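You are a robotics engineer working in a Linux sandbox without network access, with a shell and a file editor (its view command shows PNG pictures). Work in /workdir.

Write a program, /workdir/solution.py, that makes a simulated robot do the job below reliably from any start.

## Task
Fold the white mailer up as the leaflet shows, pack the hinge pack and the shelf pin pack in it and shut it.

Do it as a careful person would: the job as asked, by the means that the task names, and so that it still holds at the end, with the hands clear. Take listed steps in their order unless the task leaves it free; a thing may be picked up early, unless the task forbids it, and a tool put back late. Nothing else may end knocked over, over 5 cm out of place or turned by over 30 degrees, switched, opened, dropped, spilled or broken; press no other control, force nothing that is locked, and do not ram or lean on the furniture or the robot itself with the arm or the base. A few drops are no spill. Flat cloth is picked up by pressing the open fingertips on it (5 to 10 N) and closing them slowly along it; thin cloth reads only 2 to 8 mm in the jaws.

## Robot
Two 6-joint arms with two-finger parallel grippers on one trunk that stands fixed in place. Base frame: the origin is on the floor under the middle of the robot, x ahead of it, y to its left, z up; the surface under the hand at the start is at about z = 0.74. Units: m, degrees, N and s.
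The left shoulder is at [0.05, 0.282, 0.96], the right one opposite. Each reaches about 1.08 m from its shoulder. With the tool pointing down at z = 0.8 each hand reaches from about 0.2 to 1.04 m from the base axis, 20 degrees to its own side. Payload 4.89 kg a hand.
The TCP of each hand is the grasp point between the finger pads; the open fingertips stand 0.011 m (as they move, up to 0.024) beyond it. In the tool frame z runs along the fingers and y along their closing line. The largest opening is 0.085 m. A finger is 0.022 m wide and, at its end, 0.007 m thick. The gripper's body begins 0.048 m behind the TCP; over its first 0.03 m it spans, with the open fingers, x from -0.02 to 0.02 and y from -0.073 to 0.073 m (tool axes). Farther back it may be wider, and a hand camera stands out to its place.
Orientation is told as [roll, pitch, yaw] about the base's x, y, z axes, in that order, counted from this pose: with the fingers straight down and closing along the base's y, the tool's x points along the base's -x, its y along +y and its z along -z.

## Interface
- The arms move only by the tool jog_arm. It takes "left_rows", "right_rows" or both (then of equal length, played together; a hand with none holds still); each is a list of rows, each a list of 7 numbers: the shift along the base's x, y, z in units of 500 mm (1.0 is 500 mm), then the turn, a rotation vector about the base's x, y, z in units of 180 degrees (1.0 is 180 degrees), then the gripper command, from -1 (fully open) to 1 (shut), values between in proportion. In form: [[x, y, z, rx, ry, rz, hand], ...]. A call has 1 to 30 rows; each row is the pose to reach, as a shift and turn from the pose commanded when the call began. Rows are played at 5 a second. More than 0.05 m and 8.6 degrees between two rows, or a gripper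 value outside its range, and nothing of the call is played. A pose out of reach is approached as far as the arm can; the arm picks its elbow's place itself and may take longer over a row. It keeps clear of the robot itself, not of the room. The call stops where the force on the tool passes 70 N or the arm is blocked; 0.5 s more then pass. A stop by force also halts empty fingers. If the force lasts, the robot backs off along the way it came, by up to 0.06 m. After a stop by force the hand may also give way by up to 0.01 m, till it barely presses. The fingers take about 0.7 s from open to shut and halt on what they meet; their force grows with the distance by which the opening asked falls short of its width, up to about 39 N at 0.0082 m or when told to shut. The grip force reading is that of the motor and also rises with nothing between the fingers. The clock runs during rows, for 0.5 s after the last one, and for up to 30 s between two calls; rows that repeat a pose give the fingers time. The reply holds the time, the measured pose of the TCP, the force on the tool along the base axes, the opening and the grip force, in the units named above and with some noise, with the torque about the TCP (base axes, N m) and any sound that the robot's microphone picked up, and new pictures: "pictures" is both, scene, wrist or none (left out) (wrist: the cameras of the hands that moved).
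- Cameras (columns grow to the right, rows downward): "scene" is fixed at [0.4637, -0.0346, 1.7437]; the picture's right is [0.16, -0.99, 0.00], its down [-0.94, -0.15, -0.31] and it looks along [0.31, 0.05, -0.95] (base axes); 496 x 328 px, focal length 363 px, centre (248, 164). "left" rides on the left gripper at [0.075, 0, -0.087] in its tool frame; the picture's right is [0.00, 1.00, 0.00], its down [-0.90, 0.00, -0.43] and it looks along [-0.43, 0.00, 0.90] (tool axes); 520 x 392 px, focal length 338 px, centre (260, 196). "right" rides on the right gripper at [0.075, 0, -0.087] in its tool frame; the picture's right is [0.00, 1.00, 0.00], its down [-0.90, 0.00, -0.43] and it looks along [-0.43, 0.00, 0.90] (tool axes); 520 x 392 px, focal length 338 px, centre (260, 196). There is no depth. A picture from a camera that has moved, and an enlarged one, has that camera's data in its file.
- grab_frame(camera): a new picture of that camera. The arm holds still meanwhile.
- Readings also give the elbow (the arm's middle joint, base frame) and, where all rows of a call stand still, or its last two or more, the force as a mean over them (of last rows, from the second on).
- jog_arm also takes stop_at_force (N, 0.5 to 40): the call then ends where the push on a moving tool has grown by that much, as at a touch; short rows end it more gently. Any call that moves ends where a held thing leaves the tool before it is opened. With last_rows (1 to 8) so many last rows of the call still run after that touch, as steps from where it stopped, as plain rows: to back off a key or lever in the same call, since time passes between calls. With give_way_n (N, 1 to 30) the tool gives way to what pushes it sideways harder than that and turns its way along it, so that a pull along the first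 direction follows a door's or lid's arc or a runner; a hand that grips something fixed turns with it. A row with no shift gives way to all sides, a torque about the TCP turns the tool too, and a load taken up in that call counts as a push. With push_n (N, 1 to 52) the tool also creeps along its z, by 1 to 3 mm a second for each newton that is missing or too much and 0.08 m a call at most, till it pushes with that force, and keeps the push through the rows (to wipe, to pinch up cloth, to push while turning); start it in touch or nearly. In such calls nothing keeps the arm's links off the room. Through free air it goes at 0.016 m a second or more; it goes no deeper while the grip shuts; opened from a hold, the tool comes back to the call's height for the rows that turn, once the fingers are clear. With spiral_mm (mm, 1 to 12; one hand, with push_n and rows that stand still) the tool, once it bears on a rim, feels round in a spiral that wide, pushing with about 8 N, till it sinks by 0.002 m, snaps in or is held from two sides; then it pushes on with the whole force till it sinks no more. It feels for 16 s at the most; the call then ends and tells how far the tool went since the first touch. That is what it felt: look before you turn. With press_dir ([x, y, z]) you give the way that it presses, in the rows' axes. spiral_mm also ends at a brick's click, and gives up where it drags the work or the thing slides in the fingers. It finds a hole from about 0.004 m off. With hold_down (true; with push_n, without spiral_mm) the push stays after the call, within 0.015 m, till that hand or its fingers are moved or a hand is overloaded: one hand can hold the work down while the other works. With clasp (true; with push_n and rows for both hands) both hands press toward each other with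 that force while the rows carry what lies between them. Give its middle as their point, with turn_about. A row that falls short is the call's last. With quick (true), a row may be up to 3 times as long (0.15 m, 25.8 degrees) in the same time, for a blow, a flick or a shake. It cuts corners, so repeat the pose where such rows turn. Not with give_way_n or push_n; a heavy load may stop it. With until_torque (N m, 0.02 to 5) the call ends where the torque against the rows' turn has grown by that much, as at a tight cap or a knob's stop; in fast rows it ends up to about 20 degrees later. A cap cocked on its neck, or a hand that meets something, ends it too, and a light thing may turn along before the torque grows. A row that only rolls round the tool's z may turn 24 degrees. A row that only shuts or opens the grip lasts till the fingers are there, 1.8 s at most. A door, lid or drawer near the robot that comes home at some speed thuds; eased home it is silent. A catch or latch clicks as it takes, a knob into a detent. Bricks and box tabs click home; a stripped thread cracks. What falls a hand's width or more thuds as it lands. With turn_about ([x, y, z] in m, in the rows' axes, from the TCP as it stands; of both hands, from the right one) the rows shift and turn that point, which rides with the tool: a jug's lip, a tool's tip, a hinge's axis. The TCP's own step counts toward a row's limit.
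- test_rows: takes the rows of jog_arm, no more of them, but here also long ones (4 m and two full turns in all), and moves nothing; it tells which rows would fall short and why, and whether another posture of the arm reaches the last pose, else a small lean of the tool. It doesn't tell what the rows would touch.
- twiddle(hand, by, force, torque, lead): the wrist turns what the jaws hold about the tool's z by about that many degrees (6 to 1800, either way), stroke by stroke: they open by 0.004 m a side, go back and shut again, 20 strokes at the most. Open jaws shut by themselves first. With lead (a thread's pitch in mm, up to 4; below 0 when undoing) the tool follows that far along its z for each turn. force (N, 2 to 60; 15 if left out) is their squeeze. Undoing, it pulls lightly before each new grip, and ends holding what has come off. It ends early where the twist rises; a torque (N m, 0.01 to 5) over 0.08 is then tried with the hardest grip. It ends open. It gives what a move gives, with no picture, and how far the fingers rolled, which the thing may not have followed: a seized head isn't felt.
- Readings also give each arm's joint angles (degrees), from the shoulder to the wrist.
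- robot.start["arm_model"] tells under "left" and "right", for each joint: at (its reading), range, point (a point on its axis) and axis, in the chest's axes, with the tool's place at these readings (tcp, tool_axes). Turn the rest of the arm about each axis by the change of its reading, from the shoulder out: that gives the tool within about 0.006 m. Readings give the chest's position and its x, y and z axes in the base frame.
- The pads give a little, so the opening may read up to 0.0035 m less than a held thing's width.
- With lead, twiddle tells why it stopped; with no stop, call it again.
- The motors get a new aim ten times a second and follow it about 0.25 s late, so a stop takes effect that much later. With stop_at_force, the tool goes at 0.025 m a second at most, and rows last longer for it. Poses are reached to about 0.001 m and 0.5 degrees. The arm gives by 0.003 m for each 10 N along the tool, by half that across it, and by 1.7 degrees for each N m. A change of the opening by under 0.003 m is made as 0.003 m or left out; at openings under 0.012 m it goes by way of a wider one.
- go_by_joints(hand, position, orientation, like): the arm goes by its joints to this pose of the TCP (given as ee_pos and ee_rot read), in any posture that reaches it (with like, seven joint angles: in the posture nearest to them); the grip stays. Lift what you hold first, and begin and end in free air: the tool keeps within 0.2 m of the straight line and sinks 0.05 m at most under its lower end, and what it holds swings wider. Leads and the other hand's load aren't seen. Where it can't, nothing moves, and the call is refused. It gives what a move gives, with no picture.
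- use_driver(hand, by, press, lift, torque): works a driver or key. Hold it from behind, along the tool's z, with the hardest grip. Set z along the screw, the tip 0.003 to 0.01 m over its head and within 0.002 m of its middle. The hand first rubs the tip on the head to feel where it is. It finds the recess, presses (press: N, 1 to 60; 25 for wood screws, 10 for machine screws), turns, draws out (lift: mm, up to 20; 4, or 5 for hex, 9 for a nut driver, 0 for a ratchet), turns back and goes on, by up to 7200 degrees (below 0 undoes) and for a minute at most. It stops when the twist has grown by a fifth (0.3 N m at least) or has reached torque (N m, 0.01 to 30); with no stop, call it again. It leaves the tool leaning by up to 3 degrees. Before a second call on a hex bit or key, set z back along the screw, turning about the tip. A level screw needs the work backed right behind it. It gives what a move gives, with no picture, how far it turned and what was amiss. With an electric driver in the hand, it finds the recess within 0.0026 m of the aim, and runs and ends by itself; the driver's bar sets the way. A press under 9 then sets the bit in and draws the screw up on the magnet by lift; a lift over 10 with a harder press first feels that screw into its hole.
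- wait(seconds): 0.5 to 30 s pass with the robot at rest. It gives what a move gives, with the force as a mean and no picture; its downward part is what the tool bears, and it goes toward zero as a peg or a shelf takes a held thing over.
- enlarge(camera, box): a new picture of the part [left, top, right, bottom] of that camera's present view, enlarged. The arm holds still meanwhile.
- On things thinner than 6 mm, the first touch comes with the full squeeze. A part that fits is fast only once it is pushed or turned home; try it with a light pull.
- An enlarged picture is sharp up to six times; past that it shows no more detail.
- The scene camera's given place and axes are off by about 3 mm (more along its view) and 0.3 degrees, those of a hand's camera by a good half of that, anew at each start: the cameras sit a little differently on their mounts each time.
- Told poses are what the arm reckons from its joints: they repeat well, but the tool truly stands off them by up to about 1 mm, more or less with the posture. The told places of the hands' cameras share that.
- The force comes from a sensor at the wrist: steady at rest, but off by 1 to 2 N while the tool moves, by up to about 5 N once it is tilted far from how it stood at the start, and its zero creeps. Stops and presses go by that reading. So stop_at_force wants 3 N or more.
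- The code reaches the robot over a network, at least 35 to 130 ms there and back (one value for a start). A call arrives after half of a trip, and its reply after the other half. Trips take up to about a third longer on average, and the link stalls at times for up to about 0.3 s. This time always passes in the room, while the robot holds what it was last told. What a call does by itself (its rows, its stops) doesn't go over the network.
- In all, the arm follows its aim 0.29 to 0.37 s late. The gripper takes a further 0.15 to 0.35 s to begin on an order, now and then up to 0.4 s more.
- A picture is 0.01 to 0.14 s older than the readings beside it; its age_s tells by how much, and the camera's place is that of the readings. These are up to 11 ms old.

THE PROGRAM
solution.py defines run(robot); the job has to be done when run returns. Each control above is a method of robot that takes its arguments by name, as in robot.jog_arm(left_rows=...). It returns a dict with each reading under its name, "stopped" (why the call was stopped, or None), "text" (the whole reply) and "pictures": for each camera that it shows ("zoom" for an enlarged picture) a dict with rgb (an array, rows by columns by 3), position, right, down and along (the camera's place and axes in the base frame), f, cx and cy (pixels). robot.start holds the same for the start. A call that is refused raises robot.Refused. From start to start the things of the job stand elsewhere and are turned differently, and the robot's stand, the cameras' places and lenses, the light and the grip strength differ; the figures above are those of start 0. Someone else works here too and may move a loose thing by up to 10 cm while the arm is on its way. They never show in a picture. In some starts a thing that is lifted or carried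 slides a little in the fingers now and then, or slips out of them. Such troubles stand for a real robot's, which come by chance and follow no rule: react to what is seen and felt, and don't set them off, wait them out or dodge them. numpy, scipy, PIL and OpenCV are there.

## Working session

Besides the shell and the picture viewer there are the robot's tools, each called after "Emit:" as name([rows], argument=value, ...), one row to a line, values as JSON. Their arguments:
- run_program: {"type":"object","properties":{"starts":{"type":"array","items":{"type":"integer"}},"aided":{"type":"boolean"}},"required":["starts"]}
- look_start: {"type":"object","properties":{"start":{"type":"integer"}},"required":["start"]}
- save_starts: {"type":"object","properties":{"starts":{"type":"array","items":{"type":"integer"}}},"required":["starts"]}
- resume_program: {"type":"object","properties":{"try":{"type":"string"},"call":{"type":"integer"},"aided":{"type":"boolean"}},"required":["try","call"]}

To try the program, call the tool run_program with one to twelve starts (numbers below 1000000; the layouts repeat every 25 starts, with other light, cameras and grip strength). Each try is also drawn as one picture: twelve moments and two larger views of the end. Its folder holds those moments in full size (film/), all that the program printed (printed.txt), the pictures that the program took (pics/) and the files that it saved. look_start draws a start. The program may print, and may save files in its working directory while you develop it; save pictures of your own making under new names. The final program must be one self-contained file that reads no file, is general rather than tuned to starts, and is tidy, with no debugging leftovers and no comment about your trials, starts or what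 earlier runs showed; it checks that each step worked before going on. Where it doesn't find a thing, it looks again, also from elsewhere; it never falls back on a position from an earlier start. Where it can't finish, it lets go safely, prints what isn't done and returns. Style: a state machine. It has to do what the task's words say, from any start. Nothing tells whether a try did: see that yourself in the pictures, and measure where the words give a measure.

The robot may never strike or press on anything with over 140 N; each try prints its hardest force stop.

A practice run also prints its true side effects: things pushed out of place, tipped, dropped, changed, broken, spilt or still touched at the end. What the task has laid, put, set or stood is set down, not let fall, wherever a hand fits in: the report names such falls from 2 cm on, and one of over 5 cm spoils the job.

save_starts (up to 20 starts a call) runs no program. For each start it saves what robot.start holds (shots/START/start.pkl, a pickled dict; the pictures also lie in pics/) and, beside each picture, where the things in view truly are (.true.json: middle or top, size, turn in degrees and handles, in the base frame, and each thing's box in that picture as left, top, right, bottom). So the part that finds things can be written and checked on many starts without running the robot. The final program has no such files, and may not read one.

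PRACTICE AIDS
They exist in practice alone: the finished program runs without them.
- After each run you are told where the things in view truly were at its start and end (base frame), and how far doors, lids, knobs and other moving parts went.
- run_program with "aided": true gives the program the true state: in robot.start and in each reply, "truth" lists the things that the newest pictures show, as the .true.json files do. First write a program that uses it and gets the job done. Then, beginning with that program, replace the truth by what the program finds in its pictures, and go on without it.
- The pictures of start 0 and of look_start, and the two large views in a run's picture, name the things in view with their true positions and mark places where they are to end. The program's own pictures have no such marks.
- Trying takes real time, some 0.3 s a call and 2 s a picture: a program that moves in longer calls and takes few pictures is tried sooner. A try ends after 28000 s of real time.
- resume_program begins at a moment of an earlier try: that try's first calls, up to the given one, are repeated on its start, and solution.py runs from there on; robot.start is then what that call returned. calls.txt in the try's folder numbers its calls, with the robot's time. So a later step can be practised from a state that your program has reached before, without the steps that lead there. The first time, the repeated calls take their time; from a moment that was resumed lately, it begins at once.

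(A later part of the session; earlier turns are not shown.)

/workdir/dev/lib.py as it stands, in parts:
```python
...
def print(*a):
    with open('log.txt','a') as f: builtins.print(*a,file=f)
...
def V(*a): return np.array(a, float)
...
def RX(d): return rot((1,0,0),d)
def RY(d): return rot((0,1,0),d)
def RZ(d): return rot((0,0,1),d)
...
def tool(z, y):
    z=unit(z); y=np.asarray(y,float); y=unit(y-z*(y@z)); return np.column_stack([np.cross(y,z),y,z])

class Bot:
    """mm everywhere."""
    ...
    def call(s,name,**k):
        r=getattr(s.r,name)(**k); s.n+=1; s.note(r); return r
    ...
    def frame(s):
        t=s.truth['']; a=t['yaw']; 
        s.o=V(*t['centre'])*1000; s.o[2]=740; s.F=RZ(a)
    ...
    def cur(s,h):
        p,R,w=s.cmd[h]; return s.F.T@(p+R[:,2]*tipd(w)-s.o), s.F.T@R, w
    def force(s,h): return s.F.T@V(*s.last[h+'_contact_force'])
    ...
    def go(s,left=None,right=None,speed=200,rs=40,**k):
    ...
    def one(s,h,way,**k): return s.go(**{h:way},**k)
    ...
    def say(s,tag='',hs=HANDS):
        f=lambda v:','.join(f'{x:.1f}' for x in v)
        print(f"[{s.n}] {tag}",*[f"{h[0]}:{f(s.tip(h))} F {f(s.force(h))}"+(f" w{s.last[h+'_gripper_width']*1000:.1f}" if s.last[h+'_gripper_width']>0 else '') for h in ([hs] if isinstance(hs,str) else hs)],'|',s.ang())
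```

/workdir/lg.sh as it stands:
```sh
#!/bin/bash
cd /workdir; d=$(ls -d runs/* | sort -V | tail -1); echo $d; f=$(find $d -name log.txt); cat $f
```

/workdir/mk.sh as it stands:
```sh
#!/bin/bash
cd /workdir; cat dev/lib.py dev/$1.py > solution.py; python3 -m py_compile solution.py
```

```bash
cd /workdir; cat > dev/e7.py <<'E'
def run(robot):
    b=Bot(robot); b.frame()
    D=V(0,0,-1)
    Rd=tool(D,(-1,0,0))   # camera toward the robot
    Rl=RY(-25)@Rd; Rr=Rd
    U=30
    b.go(left=[((U,30,150),Rl,0),((U,30,15),Rl,0)],right=[((U,-125,150),RY(20)@Rr,0),((U,-125,14),RY(20)@Rr,0)])
    b.one('right',[((U,-125,-5),)],speed=15,stop_at_force=4); b.say('table')
    z=b.cur('right')[0][2]+0.5
    b.one('right',[((U,-120,z),)])
    b.one('left',[((U,30,-5),Rl,0)],speed=15,stop_at_force=4)
    b.one('left',[(None,)]*6,push_n=40,hold_down=True,press_dir=[0,0,-1]); b.say('hold')
    dv=list(b.F@V(0,1,0))
    N=18
    b.one('right',[(None,)]*6,push_n=N,press_dir=dv); b.say(f'push {N}')
    for i in range(5):
        p=b.cur('right')[0]
        b.one('right',[(p+V(0,0.7*i,6),)],speed=10,push_n=N,press_dir=dv); b.say(f'up')
        if b.truth['front wall']['now']<1: break
    b.one('right',[(b.cur('right')[0]+V(0,-25,-10),)]); b.say('let go')
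E
./mk.sh e7
```

```text
(no output)
```

Emit:
run_program(starts=[13], aided=true)

```text
start 13: the program ran to its end; ended at 21 s after 12 calls; force stops 1, the hardest at 70 N; side effects: mailer is still touched; picture: runs/015_start13/film.png
truly, at the start (base frame, m): white mailer middle [0.737, 0.029, 0.741], turned -81.0 degrees; hinge pack middle [0.849, 0.255, 0.749], turned 135.0 degrees; white mailer inside top [0.741, 0.03, 0.743], turned -81.0 degrees; shelf pin pack middle [0.965, -0.186, 0.749], turned 160.0 degrees
truly, at the end (base frame, m): white mailer middle [0.751, 0.029, 0.741], turned -81.0 degrees; hinge pack middle [0.849, 0.255, 0.749], turned 135.0 degrees; white mailer inside top [0.755, 0.029, 0.743], turned -81.0 degrees; shelf pin pack middle [0.965, -0.186, 0.749], turned 160.0 degrees; white mailer front wall middle [0.674, 0.017, 0.742], turned to 1.2 degrees (shut 90.0, open 0.0); white mailer back wall middle [0.828, 0.04, 0.742], turned to 0.0 degrees (shut 90.0, open 0.0); white mailer right front ear middle [0.693, -0.099, 0.742], turned to 0.2 degrees (shut 90.0, open 0.0); white mailer right outer wall middle [0.77, -0.095, 0.742], turned to 0.3 degrees (shut 90.0, open 0.0); white mailer right back ear middle [0.844, -0.076, 0.742], turned to 0.1 degrees (shut 90.0, open 0.0); white mailer lid middle [0.903, 0.052, 0.742], turned to -0.0 degrees (shut 90.0, open 0.0); white mailer left outer wall middle [0.732, 0.152, 0.742], turned to 0.0 degrees (shut 90.0, open 0.0); white mailer left back ear middle [0.809, 0.156, 0.742], turned to 0.1 degrees (shut 90.0, open 0.0); white mailer left front ear middle [0.657, 0.133, 0.742], turned to 0.1 degrees (shut 90.0, open 0.0); white mailer right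 lid wing middle [0.92, -0.053, 0.742], turned to -0.0 degrees (shut 90.0, open 0.0); white mailer left wall top middle [0.727, 0.182, 0.742], turned to -0.0 degrees (shut 90.0, open 0.0); white mailer left lid wing middle [0.888, 0.157, 0.742], turned to 0.0 degrees (shut 90.0, open 0.0)
truly, parts that move: white mailer back wall turns from 90 (shut) to 0 (open) degrees: -0 at the start, -0 to 0.2 on the way, 0 at the end; white mailer front wall turns from 90 (shut) to 0 (open) degrees: 0 at the start, 0 to 1.2 on the way, 1.2 at the end; white mailer right front ear turns from 90 (shut) to 0 (open) degrees: -0 at the start, -0 to 0.2 on the way, 0.2 at the end; white mailer right back ear turns from 90 (shut) to 0 (open) degrees: 0 at the start, 0 to 0.1 on the way, 0.1 at the end; white mailer right outer wall turns from 90 (shut) to 0 (open) degrees: -0 at the start, -0 to 0.9 on the way, 0.3 at the end; white mailer lid turns from 90 (shut) to 0 (open) degrees: -0 at the start, -0.1 to -0 on the way, -0 at the end; white mailer right wall top turns from 90 (shut) to 0 (open) degrees: -0 at the start, -0 to -0 on the way, -0 at the end; white mailer left back ear turns from 90 (shut) to 0 (open) degrees: 0 at the start, 0 to 0.1 on the way, 0.1 at the end
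```

```bash
cd /workdir; ./lg.sh
```

```text
runs/015_start13
[2] table l:30.3,29.9,14.9 F -0.4,-0.1,0.6 r:29.7,-124.3,1.6 F 0.2,0.5,1.2 |  @0,0,1 y-81
[5] hold l:30.2,30.1,3.1 F -5.9,-11.0,40.9 r:29.8,-121.4,2.6 F -0.4,0.5,0.0 |  @0,0,1 y-81
STOP 6 stopped in row 4 (left hand): the force on the tool passed its limit at 70 N (the readings are from after the stop); the commanded pose is now the measured one
[6] push 18 l:30.3,33.5,4.1 F -2.3,1.2,5.1 r:29.9,-111.9,1.9 F -0.2,0.0,0.0 | row=1 @1,5,2 y-81
[7] up l:30.4,33.3,4.3 F -1.0,1.1,4.6 r:29.9,-99.1,7.9 F 0.2,0.3,-0.1 | fw=1 @2,14,1 y-81
[8] up l:30.4,33.3,4.4 F -1.3,0.8,4.5 r:29.7,-78.8,13.6 F -1.0,0.2,-0.9 | fw=1 @2,14,1 y-81
[9] up l:30.4,33.3,4.4 F -1.0,0.7,4.5 r:30.0,-57.4,19.6 F 0.1,-0.0,-0.5 | fw=1 @2,14,1 y-81
[10] up l:30.4,33.3,4.4 F -1.2,0.9,4.4 r:29.9,-35.7,25.7 F -1.1,-0.7,-0.2 | fw=1 @2,14,1 y-81
[11] up l:30.5,33.3,4.4 F -1.3,0.4,4.5 r:29.7,-17.1,31.7 F 0.2,0.6,0.2 | fw=1 @2,14,1 y-81
[12] let go l:30.5,33.3,4.4 F -1.0,1.2,4.4 r:30.0,-42.1,21.5 F 0.2,0.9,0.0 | fw=1 @2,14,1 y-81
```

```bash
cd /workdir; cat > dev/e4.py <<'E'
def run(robot):
    b=Bot(robot); b.frame()
    D=V(0,0,-1)
    Rd=tool(D,(-1,0,0))
    b.say('start')
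    def at(th,tilt):
        t=np.radians(th); r=44; R=RX(tilt)@Rd
        c=V(55,-51.5-r*np.cos(t)-1.4*np.sin(t),1.4+r*np.sin(t)-1.4*np.cos(t))
        return (c+11*R[:,0],R)
    def tl(th): return float(np.interp(th,[30,60,110,180],[58,40,0,0]))
    prev=50
    for hold in (0,0,1,2,4,8,15,30,30,30):
        b.one('right',[at(th,tl(th)) for th in range(prev,131,10)]+[(None,)],speed=100); b.say('at','right')
        if hold: b.call('wait',seconds=hold); b.say(f'held {hold}','right')
        b.one('right',[at(th,tl(th)) for th in range(120,39,-10)]+[(None,)]*3,speed=100); b.say(f'release','right')
E
./mk.sh e4
```

```text
(no output)
```

Emit:
resume_program(try="runs/012_start13", call=24, aided=true)

```text
start 13: the program ran to its end; ended at 229 s after 28 calls; force stops 0; side effects: mailer is still touched; picture: runs/016_start13/film.png
truly, at the start (base frame, m): white mailer middle [0.737, 0.029, 0.741], turned -81.0 degrees; hinge pack middle [0.849, 0.255, 0.749], turned 135.0 degrees; white mailer inside top [0.741, 0.03, 0.743], turned -81.0 degrees; shelf pin pack middle [0.965, -0.186, 0.749], turned 160.0 degrees
truly, at the end (base frame, m): white mailer middle [0.656, 0.029, 0.741], turned -86.0 degrees; hinge pack middle [0.849, 0.255, 0.749], turned 135.0 degrees; white mailer inside top [0.66, 0.029, 0.743], turned -86.0 degrees; shelf pin pack middle [0.965, -0.186, 0.749], turned 160.0 degrees; white mailer left outer wall middle [0.647, 0.154, 0.742], turned to 0.6 degrees (shut 90.0, open 0.0); white mailer left front ear middle [0.59, 0.142, 0.766], turned to 0.0 degrees (shut 90.0, open 0.0); white mailer front wall middle [0.597, 0.025, 0.767], turned to 74.4 degrees (shut 90.0, open 0.0); white mailer right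 front ear middle [0.605, -0.092, 0.766], turned to 0.0 degrees (shut 90.0, open 0.0); white mailer left wall top middle [0.645, 0.183, 0.742], turned to -0.0 degrees (shut 90.0, open 0.0); white mailer left back ear middle [0.724, 0.151, 0.742], turned to 0.8 degrees (shut 90.0, open 0.0); white mailer back wall middle [0.734, 0.034, 0.742], turned to 0.0 degrees (shut 90.0, open 0.0); white mailer right outer wall middle [0.664, -0.096, 0.742], turned to 0.1 degrees (shut 90.0, open 0.0); white mailer right wall top middle [0.666, -0.126, 0.742], turned to -0.0 degrees (shut 90.0, open 0.0); white mailer left lid wing middle [0.804, 0.145, 0.742], turned to 0.7 degrees (shut 90.0, open 0.0); white mailer lid middle [0.81, 0.039, 0.742], turned to -0.0 degrees (shut 90.0, open 0.0); white mailer right inner wall middle [0.668, -0.155, 0.742], turned to -0.0 degrees (shut 90.0, open 0.0)
truly, parts that move: white mailer left outer wall turns from 90 (shut) to 0 (open) degrees: 0.7 at the start, 0.6 to 0.8 on the way, 0.6 at the end; white mailer front wall turns from 90 (shut) to 0 (open) degrees: 32 at the start, 13.7 to 125.6 on the way, 74.4 at the end; white mailer right front ear turns from 90 (shut) to 0 (open) degrees: 0 at the start, 0 to 0 on the way, 0 at the end; white mailer left front ear turns from 90 (shut) to 0 (open) degrees: 0 at the start, 0 to 0 on the way, 0 at the end; white mailer left wall top turns from 90 (shut) to 0 (open) degrees: -0 at the start, -0 to -0 on the way, -0 at the end; white mailer left back ear turns from 90 (shut) to 0 (open) degrees: 0.6 at the start, 0.6 to 1 on the way, 0.8 at the end; white mailer back wall turns from 90 (shut) to 0 (open) degrees: 0 at the start, 0 to 0 on the way, 0 at the end; white mailer right outer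 wall turns from 90 (shut) to 0 (open) degrees: 0.2 at the start, 0.1 to 0.2 on the way, 0.1 at the end
```

```bash
cd /workdir; ./lg.sh | sed 's/lbe.*@/@/; s/low.*@/@/'; cat > dev/e6.py <<'E'
def run(robot):
    b=Bot(robot); b.frame()
    D=V(0,0,-1)
    Rd=tool(D,(-1,0,0))   # camera toward the robot
    def pose():
        t=b.truth['']; return b.F.T@(V(*t['centre'])*1000-b.o), t['yaw']
    b.go(left=[((0,30,150),Rd,85)])
    for w in (0,70):
      for N in (8,16):
        for sp in (8,150):
            b.one('left',[((0,30,30),Rd,w),((0,30,8),),(None,),(None,)])
            b.one('left',[((0,30,-8),)],speed=15,stop_at_force=3)
            p=b.cur('left')[0]-V(0,0,N*0.33)
            b.one('left',[(p,),(None,),(None,)]); out=f'w {w} N {N} F {b.force("left")} speed {sp}:'
            for d,a in (((0,-40),0),((0,0),0),((40,0),0),((0,0),0))+((((0,0),25),((0,0),0)) if w else ()):
                p0,a0=pose()
                b.one('left',[(p+V(*d,0),RZ(a)@Rd),(None,)],speed=sp,rs=min(40,sp*1.4))
                p1,a1=pose(); out+=f' {(p1-p0)[:2].round()} {a1-a0:.0f};'
            print(out, b.force('left'), b.last['left_gripper_width'])
            b.one('left',[(p+V(0,0,30),)])
E
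./mk.sh e6
```

```text
runs/016_start13
[0] start l:-59.4,-0.8,3.1 F 0.4,-0.4,24.4 r:58.3,-95.5,-17.8 F 0.1,-0.2,-0.8 | fw=14 @0,0,1 y-88
[1] at r:54.7,-36.3,38.2 F -1.6,-3.7,1.6 | fw=124 @0,2,1 y-87
[2] release r:54.8,-93.0,20.3 F -0.6,-0.6,-1.6 | fw=63 @0,2,1 y-87
[3] at r:54.8,-36.5,37.8 F 0.5,-4.5,0.7 | fw=124 @0,2,1 y-87
[4] release r:55.7,-92.7,19.9 F -0.6,-2.1,-1.4 | fw=66 @0,2,1 y-87
[5] at r:55.1,-36.0,37.8 F -0.4,-3.3,2.1 | fw=125 @0,2,1 y-87
[6] held 1 r:55.1,-36.0,37.8 F -0.2,-3.1,2.1 | fw=125 @0,2,1 y-87
[7] release r:55.3,-92.6,20.0 F -0.2,-1.3,-0.8 | fw=70 @0,2,1 y-87
[8] at r:54.8,-36.1,37.6 F -1.1,-2.8,2.7 | fw=125 @0,2,1 y-87
[9] held 2 r:54.8,-35.9,37.5 F -0.9,-2.9,2.9 | fw=125 @0,2,1 y-87
[10] release r:55.6,-93.5,20.3 F -1.1,-1.5,-0.9 | fw=73 @0,2,1 y-87
[11] at r:55.1,-35.9,37.5 F -0.5,-2.4,2.6 | fw=125 @0,2,1 y-87
[12] held 4 r:55.0,-35.9,37.5 F -0.6,-2.4,2.9 | fw=125 @0,2,1 y-87
[13] release r:55.2,-92.6,20.1 F -0.0,-0.2,-1.0 | fw=74 @0,2,1 y-87
[14] at r:55.0,-35.3,37.3 F 1.4,-2.1,3.2 | fw=126 @0,2,1 y-87
[15] held 8 r:55.0,-35.3,37.2 F 1.5,-2.1,3.0 | fw=126 @0,2,1 y-87
[16] release r:55.5,-92.8,20.4 F 0.4,-0.6,-1.6 | fw=74 @0,2,1 y-87
[17] at r:55.1,-35.3,37.3 F 0.2,-2.5,2.7 | fw=126 @0,2,1 y-87
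[18] held 15 r:55.1,-35.2,37.2 F -0.1,-2.1,2.6 | fw=126 @0,2,1 y-87
[19] release r:55.4,-93.3,19.5 F -0.1,-0.8,-1.3 | fw=74 @0,2,1 y-87
[20] at r:54.8,-35.6,37.7 F -0.4,-1.3,2.9 | fw=125 @0,2,1 y-87
[21] held 30 r:55.0,-35.4,37.6 F -0.1,-0.6,2.9 | fw=125 @0,2,1 y-86
[22] release r:55.6,-93.2,20.3 F 0.3,-0.8,-0.7 | fw=74 @0,2,1 y-86
[23] at r:55.1,-36.0,37.9 F 0.4,-1.5,3.3 | fw=124 @0,2,1 y-86
[24] held 30 r:55.2,-35.6,37.8 F 0.5,-1.1,3.5 | fw=124 @0,3,1 y-86
[25] release r:55.4,-93.2,19.8 F -0.3,0.1,-1.2 | fw=74 @0,3,1 y-86
[26] at r:55.1,-36.3,37.6 F 0.1,-2.5,3.0 | fw=124 @0,3,1 y-86
[27] held 30 r:55.1,-36.0,37.4 F -0.3,-2.1,3.0 | fw=124 @0,3,1 y-86
[28] release r:55.3,-93.4,20.2 F 0.4,-0.5,-1.2 | fw=74 @0,3,1 y-86
```

Emit:
run_program(starts=[13], aided=true)

```text
start 13: the program ran to its end; ended at 181 s after 73 calls; force stops 0; side effects: none; picture: runs/017_start13/film.png
truly, at the start (base frame, m): white mailer middle [0.737, 0.029, 0.741], turned -81.0 degrees; hinge pack middle [0.849, 0.255, 0.749], turned 135.0 degrees; white mailer inside top [0.741, 0.03, 0.743], turned -81.0 degrees; shelf pin pack middle [0.965, -0.186, 0.749], turned 160.0 degrees
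truly, at the end (base frame, m): white mailer middle [0.774, 0.014, 0.742], turned -82.0 degrees; hinge pack middle [0.849, 0.255, 0.749], turned 135.0 degrees; shelf pin pack middle [0.965, -0.186, 0.749], turned 160.0 degrees; white mailer front wall middle [0.697, 0.003, 0.742], turned to 0.3 degrees (shut 90.0, open 0.0); white mailer back wall middle [0.851, 0.025, 0.742], turned to 0.0 degrees (shut 90.0, open 0.0); white mailer left outer wall middle [0.756, 0.138, 0.742], turned to 0.0 degrees (shut 90.0, open 0.0); white mailer left front ear middle [0.682, 0.12, 0.742], turned to 0.1 degrees (shut 90.0, open 0.0); white mailer left back ear middle [0.833, 0.141, 0.742], turned to 0.6 degrees (shut 90.0, open 0.0); white mailer right outer wall middle [0.792, -0.109, 0.742], turned to 0.5 degrees (shut 90.0, open 0.0); white mailer right front ear middle [0.715, -0.113, 0.742], turned to 0.5 degrees (shut 90.0, open 0.0); white mailer right back ear middle [0.866, -0.091, 0.742], turned to 0.7 degrees (shut 90.0, open 0.0); white mailer lid middle [0.927, 0.036, 0.742], turned to -0.0 degrees (shut 90.0, open 0.0); white mailer left inner wall middle [0.748, 0.196, 0.742], turned to 0.0 degrees (shut 90.0, open 0.0); white mailer right wall top middle [0.796, -0.139, 0.742], turned to 0.0 degrees (shut 90.0, open 0.0); white mailer left lid wing middle [0.913, 0.141, 0.742], turned to 0.3 degrees (shut 90.0, open 0.0); white mailer right lid wing middle [0.943, -0.069, 0.742], turned to 0.5 degrees (shut 90.0, open 0.0)
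truly, parts that move: white mailer back wall turns from 90 (shut) to 0 (open) degrees: -0 at the start, -0 to 0.1 on the way, 0 at the end; white mailer front wall turns from 90 (shut) to 0 (open) degrees: 0 at the start, 0 to 0.3 on the way, 0.3 at the end; white mailer lid turns from 90 (shut) to 0 (open) degrees: -0 at the start, -0.1 to -0 on the way, -0 at the end; white mailer left back ear turns from 90 (shut) to 0 (open) degrees: 0 at the start, 0 to 0.6 on the way, 0.6 at the end; white mailer right back ear turns from 90 (shut) to 0 (open) degrees: 0 at the start, 0 to 0.7 on the way, 0.7 at the end; white mailer left outer wall turns from 90 (shut) to 0 (open) degrees: -0 at the start, -0 to 0.8 on the way, 0 at the end; white mailer right outer wall turns from 90 (shut) to 0 (open) degrees: -0 at the start, -0 to 0.6 on the way, 0.5 at the end; white mailer left wall top turns from 90 (shut) to 0 (open) degrees: -0 at the start, -0 to -0 on the way, 0 at the end
```

```bash
cd /workdir; ./lg.sh
```

```text
runs/017_start13
w 0 N 8 F [-1.  -1.4  6. ] speed 8: [  2. -15.] 0; [ 1. 22.] 0; [20.  4.] 0; [-16.   2.] 0; [ 3.9 -0.9  8.7] 0.0
w 0 N 8 F [-0.4 -1.7  6. ] speed 150: [  1. -15.] 0; [ 1. 16.] 0; [16.  3.] 0; [-16.   1.] 0; [ 3.2 -0.1  8.1] 0.0
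w 0 N 16 F [-1.5 -2.4  9.7] speed 8: [  1. -16.] -1; [ 2. 21.] 0; [21.  5.] 1; [-17.   1.] -1; [ 5.3 -1.2 12. ] 0.0
w 0 N 16 F [-1.5 -2.6 10. ] speed 150: [  1. -18.] 1; [ 1. 19.] 0; [16.  3.] 0; [-17.   1.] 0; [ 4.8 -0.3 10. ] 0.0
w 70 N 8 F [-0.7 -1.   3.7] speed 8: [  1. -27.] 0; [ 2. 30.] -1; [18.  2.] 1; [-17.  -0.] -1; [0. 0.] 0; [0. 0.] 0; [ 1.4 -0.8  6.5] 0.0712
w 70 N 8 F [-0.2 -1.6  5.7] speed 150: [ -0. -21.] 1; [ 0. 20.] 0; [14.  2.] 0; [-13.   1.] 0; [0. 0.] 0; [-0. -2.] 0; [0.6 2.  5.5] 0.0708
w 70 N 16 F [-0.3 -2.5  8.1] speed 8: [  1. -33.] 0; [ 2. 32.] 0; [15.  2.] 0; [-17.  -0.] -1; [0. 0.] 1; [0. 0.] -1; [1.2 0.9 9. ] 0.0716
STOP 63 stopped in row 1 (left hand): the held thing left the tool; the commanded pose is now the measured one
STOP 69 stopped in row 3 (left hand): the held thing left the tool; the commanded pose is now the measured one
w 70 N 16 F [-0.9 -2.6  8.6] speed 150: [  0. -25.] 1; [-0. 23.] -1; [17.  2.] 1; [-15.   0.] -1; [0. 0.] 0; [0. 0.] 0; [1.  1.2 8.2] 0.072
STOP 73 stopped in row 1 (left hand): the held thing left the tool; the commanded pose is now the measured one
```

```bash
cd /workdir; cat > rect2.py <<'E'
import pickle,numpy as np,cv2
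S=4.0 # mm per px
xs=np.arange(1350,400,-S); ys=np.arange(750,-750,-S)
Y,X=np.meshgrid(ys,xs); P=np.stack([X,Y,np.full_like(X,740)],-1)/1000
tiles=[]
for i in range(25):
    c=pickle.load(open(f'shots/{i}/start.pkl','rb'))['pictures']['scene']
    d=P-c['position']; z=d@c['along']; x=c['cx']+c['f']*(d@c['right'])/z-.5; y=c['cy']+c['f']*(d@c['down'])/z-.5
    im=cv2.remap(c['rgb'],x.astype('f4'),y.astype('f4'),cv2.INTER_LINEAR)[...,::-1].copy()
    for gx in range(500,1300,100): cv2.line(im,(0,int((1350-gx)/S)),(8 if gx%500 else 375,int((1350-gx)/S)),(255,0,0),1)
    cv2.line(im,(187,228),(187,238),(255,0,0),1)
    cv2.putText(im,str(i),(10,20),0,.7,(0,0,255),2); tiles.append(im)
    print(i,c['position'].round(2),c['f'],end='; ')
cv2.imwrite('pics/a.png',np.vstack([np.hstack(tiles[k*5:k*5+5]) for k in range(5)]))
E
python3 rect2.py
```

```text
0 [ 0.46 -0.03  1.74] 363.4; 1 [ 0.51 -0.23  1.71] 450.6; 2 [0.52 0.11 1.91] 446.2; 3 [0.59 0.06 1.79] 309.0; 4 [0.54 0.22 1.75] 422.4; 5 [ 0.44 -0.18  2.09] 450.6; 6 [0.6  0.02 1.74] 420.4; 7 [0.37 0.1  1.69] 354.8; 8 [ 0.6  -0.16  1.72] 342.5; 9 [0.42 0.27 1.85] 450.6; 10 [ 0.49 -0.43  1.84] 450.6; 11 [ 0.53 -0.24  1.72] 383.7; 12 [0.57 0.06 1.96] 355.3; 13 [0.42 0.12 2.02] 450.6; 14 [ 0.64 -0.3   1.71] 289.7; 15 [0.68 0.   1.74] 336.8; 16 [ 0.57 -0.09  1.78] 400.1; 17 [ 0.38 -0.23  1.89] 450.6; 18 [0.48 0.17 1.66] 340.6; 19 [0.52 0.04 2.  ] 450.6; 20 [ 0.59 -0.05  1.75] 297.1; 21 [ 0.56 -0.28  1.71] 375.3; 22 [0.48 0.04 1.71] 341.0; 23 [ 0.45 -0.05  1.75] 384.0; 24 [ 0.52 -0.02  1.78] 391.7; 
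```

View /workdir/pics/a.png

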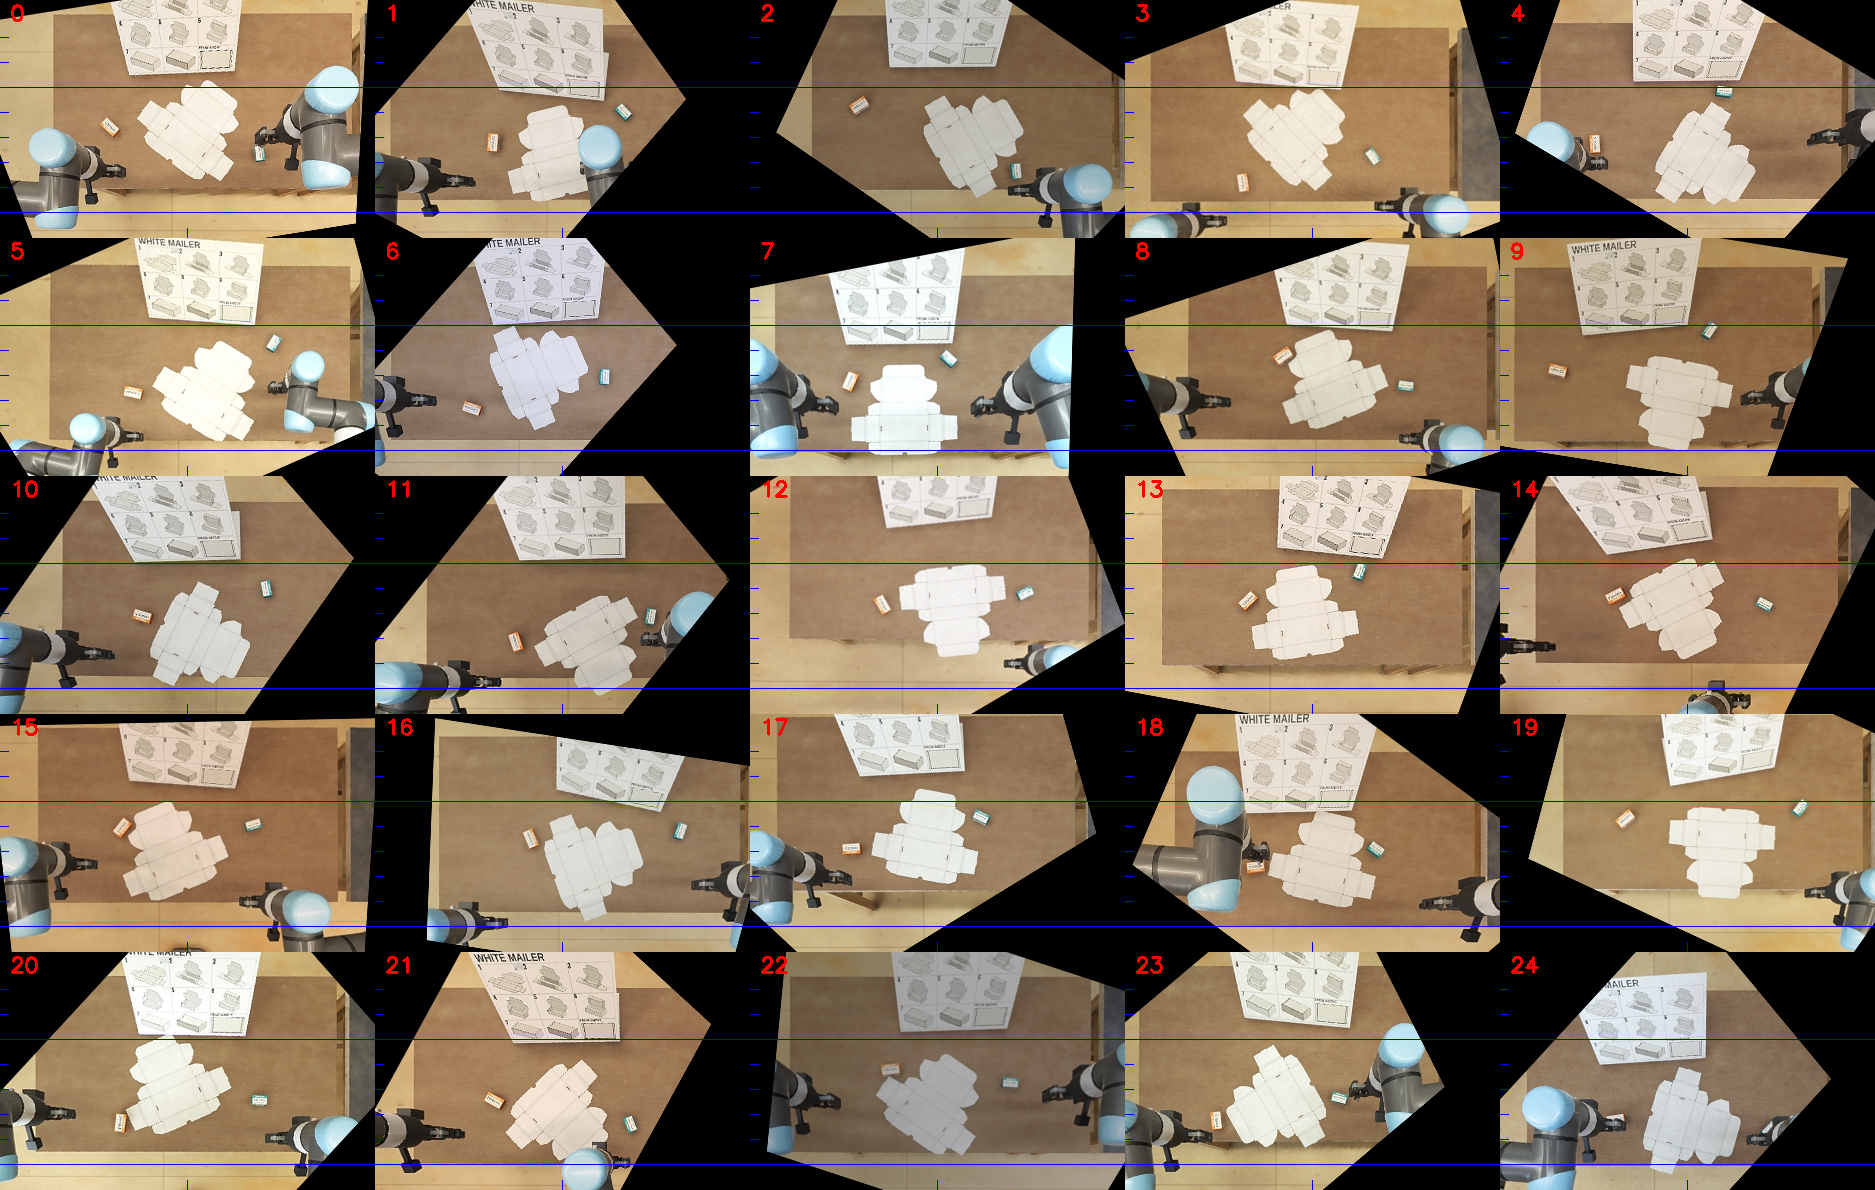

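```bash
cd /workdir && ls && cat dev/lib.py && ls runs dev
```

```text
__pycache__
dev
geo.py
lg.sh
mk.sh
mont.py
pics
rect.py
rect2.py
runs
shots
solution.py
start0
tab.py
import numpy as np
from scipy.spatial.transform import Rotation as Rot
np.set_printoptions(precision=1, suppress=True, linewidth=200)
import builtins
def print(*a):
    with open('log.txt','a') as f: builtins.print(*a,file=f)
R0 = np.diag([-1.0, 1.0, -1.0])
HANDS = ('left', 'right')
def V(*a): return np.array(a, float)
def unit(v): v=np.asarray(v,float); return v/np.linalg.norm(v)
def rot(axis, deg): return Rot.from_rotvec(unit(axis)*np.radians(deg)).as_matrix()
def RX(d): return rot((1,0,0),d)
def RY(d): return rot((0,1,0),d)
def RZ(d): return rot((0,0,1),d)
def tipd(w):
    s = w/114.3-0.087
    return 24.0-57.15*(0.9962-np.sqrt(1-s*s))*13/13.8
def tool(z, y):
    z=unit(z); y=np.asarray(y,float); y=unit(y-z*(y@z)); return np.column_stack([np.cross(y,z),y,z])

class Bot:
    """mm everywhere."""
    def __init__(s, robot):
        s.r=robot; s.last=robot.start; s.truth={}; s.n=0
        s.note(robot.start)
        s.cmd={}
        for h in HANDS:
            p,R=s.meas(h); s.cmd[h]=[p,R,s.last[h+'_gripper_width']*1000]
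            if s.last[h+'_finger_force']>10 or s.cmd[h][2]<2: s.cmd[h][2]=0
        s.F=np.eye(3); s.o=np.zeros(3)
    def note(s,r):
        if 'left_ee_pos' in r: s.last=r
        for t in r.get('truth',[]): s.truth[t['name'].replace('white mailer','').strip()]=t
        s.seen=[t['name'].replace('white mailer','').strip() for t in r.get('truth',[])]
    def call(s,name,**k):
        r=getattr(s.r,name)(**k); s.n+=1; s.note(r); return r
    def meas(s,h):
        return V(*s.last[h+'_ee_pos'])*1000, Rot.from_euler('xyz',s.last[h+'_ee_rot'],degrees=True).as_matrix()@R0
    def sync(s,h):
        s.cmd[h][:2]=s.meas(h)
    def frame(s):
        t=s.truth['']; a=t['yaw']; 
        s.o=V(*t['centre'])*1000; s.o[2]=740; s.F=RZ(a)
    def tip(s,h):
        p,R=s.meas(h); return s.F.T@(p+R[:,2]*tipd(s.last[h+'_gripper_width']*1000)-s.o)
    def cur(s,h):
        p,R,w=s.cmd[h]; return s.F.T@(p+R[:,2]*tipd(w)-s.o), s.F.T@R, w
    def force(s,h): return s.F.T@V(*s.last[h+'_contact_force'])
    def rows(s,h,way,speed,rs=40):
        """way: list of (tip, R, w[, speed]) in the work frame; None keeps."""
        p,R,w=s.cur(h); out=[]
        for e in way:
            e=list(e)+[None]*(4-len(e))
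            p1=p if e[0] is None else V(*e[0]); R1=R if e[1] is None else e[1]; w1=w if e[2] is None else e[2]; sp=e[3] or speed
            rv=Rot.from_matrix(R1@R.T).as_rotvec()
            n=max(1,int(np.ceil(max((np.linalg.norm(p1-p)+np.linalg.norm(rv)*24)/(sp/5),np.degrees(np.linalg.norm(rv))/(rs/5),abs(w1-w)/25)-1e-6)))
            for i in range(1,n+1):
                t=i/n; Ri=s.F@Rot.from_rotvec(rv*t).as_matrix()@R; wi=w+(w1-w)*t
                out.append((s.o+s.F@(p+(p1-p)*t)-Ri[:,2]*tipd(wi),Ri,wi))
            p,R,w=p1,R1,w1
        return out
    def enc(s,h,rows):
        p,R,_=s.cmd[h]
        return [[*map(float,(q-p)/500),*map(float,Rot.from_matrix(Q@R.T).as_rotvec()/np.pi),float(np.clip(1-2*w/85,-1,1))] for q,Q,w in rows]
    def go(s,left=None,right=None,speed=200,rs=40,**k):
        rr={h:s.rows(h,w,speed,rs) for h,w in (('left',left),('right',right)) if w}
        n=max(map(len,rr.values()))
        for h in rr: rr[h]+= [rr[h][-1]]*(n-len(rr[h]))
        i=0
        while i<n:
            j=min(n,i+30)
            for h in rr:
                while j>i+1 and max(Rot.from_matrix(x[1]@s.cmd[h][1].T).magnitude() for x in rr[h][i:j])>2.9: j-=1
            kk=dict(k)
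            if j<n: kk.pop('pictures',None)
            r=s.call('jog_arm',**{h+'_rows':s.enc(h,rr[h][i:j]) for h in rr},**kk)
            for h in rr: s.cmd[h]=list(rr[h][j-1])
            if r['stopped']:
                if 'stop_at_force' not in k: print('STOP',s.n,r['stopped'])
                for h in rr: s.sync(h)
                return r
            if 'push_n' in k:
                for h in rr: s.sync(h)
            i=j
        return r
    def one(s,h,way,**k): return s.go(**{h:way},**k)
    def ang(s):
        short=lambda n:''.join(x[0] for x in n.split()) if n!='lid' else 'lid'
        t=s.truth['']
        return ' '.join(f"{short(n)}={s.truth[n]['now']:.0f}" for n in sorted(s.seen) if 'now' in s.truth[n] and abs(s.truth[n]['now'])>0.4)+f" @{','.join(f'{x:.0f}' for x in s.F.T@(V(*t['centre'])*1000-s.o))} y{t['yaw']:.0f}"+(f" tilt {t['tilt']}" if t['tilt'] else '')
    def say(s,tag='',hs=HANDS):
        f=lambda v:','.join(f'{x:.1f}' for x in v)
        print(f"[{s.n}] {tag}",*[f"{h[0]}:{f(s.tip(h))} F {f(s.force(h))}"+(f" w{s.last[h+'_gripper_width']*1000:.1f}" if s.last[h+'_gripper_width']>0 else '') for h in ([hs] if isinstance(hs,str) else hs)],'|',s.ang())
dev:
e1.py
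e2.py
e3.py
e4.py
e5.py
e6.py
e7.py
lib.py

runs:
003_start13
004_start13
005_start13
006_start13
007_start13
008_start13
009_start13
010_start13
011_start13
012_start13
013_start13
014_start13
015_start13
016_start13
017_start13
```

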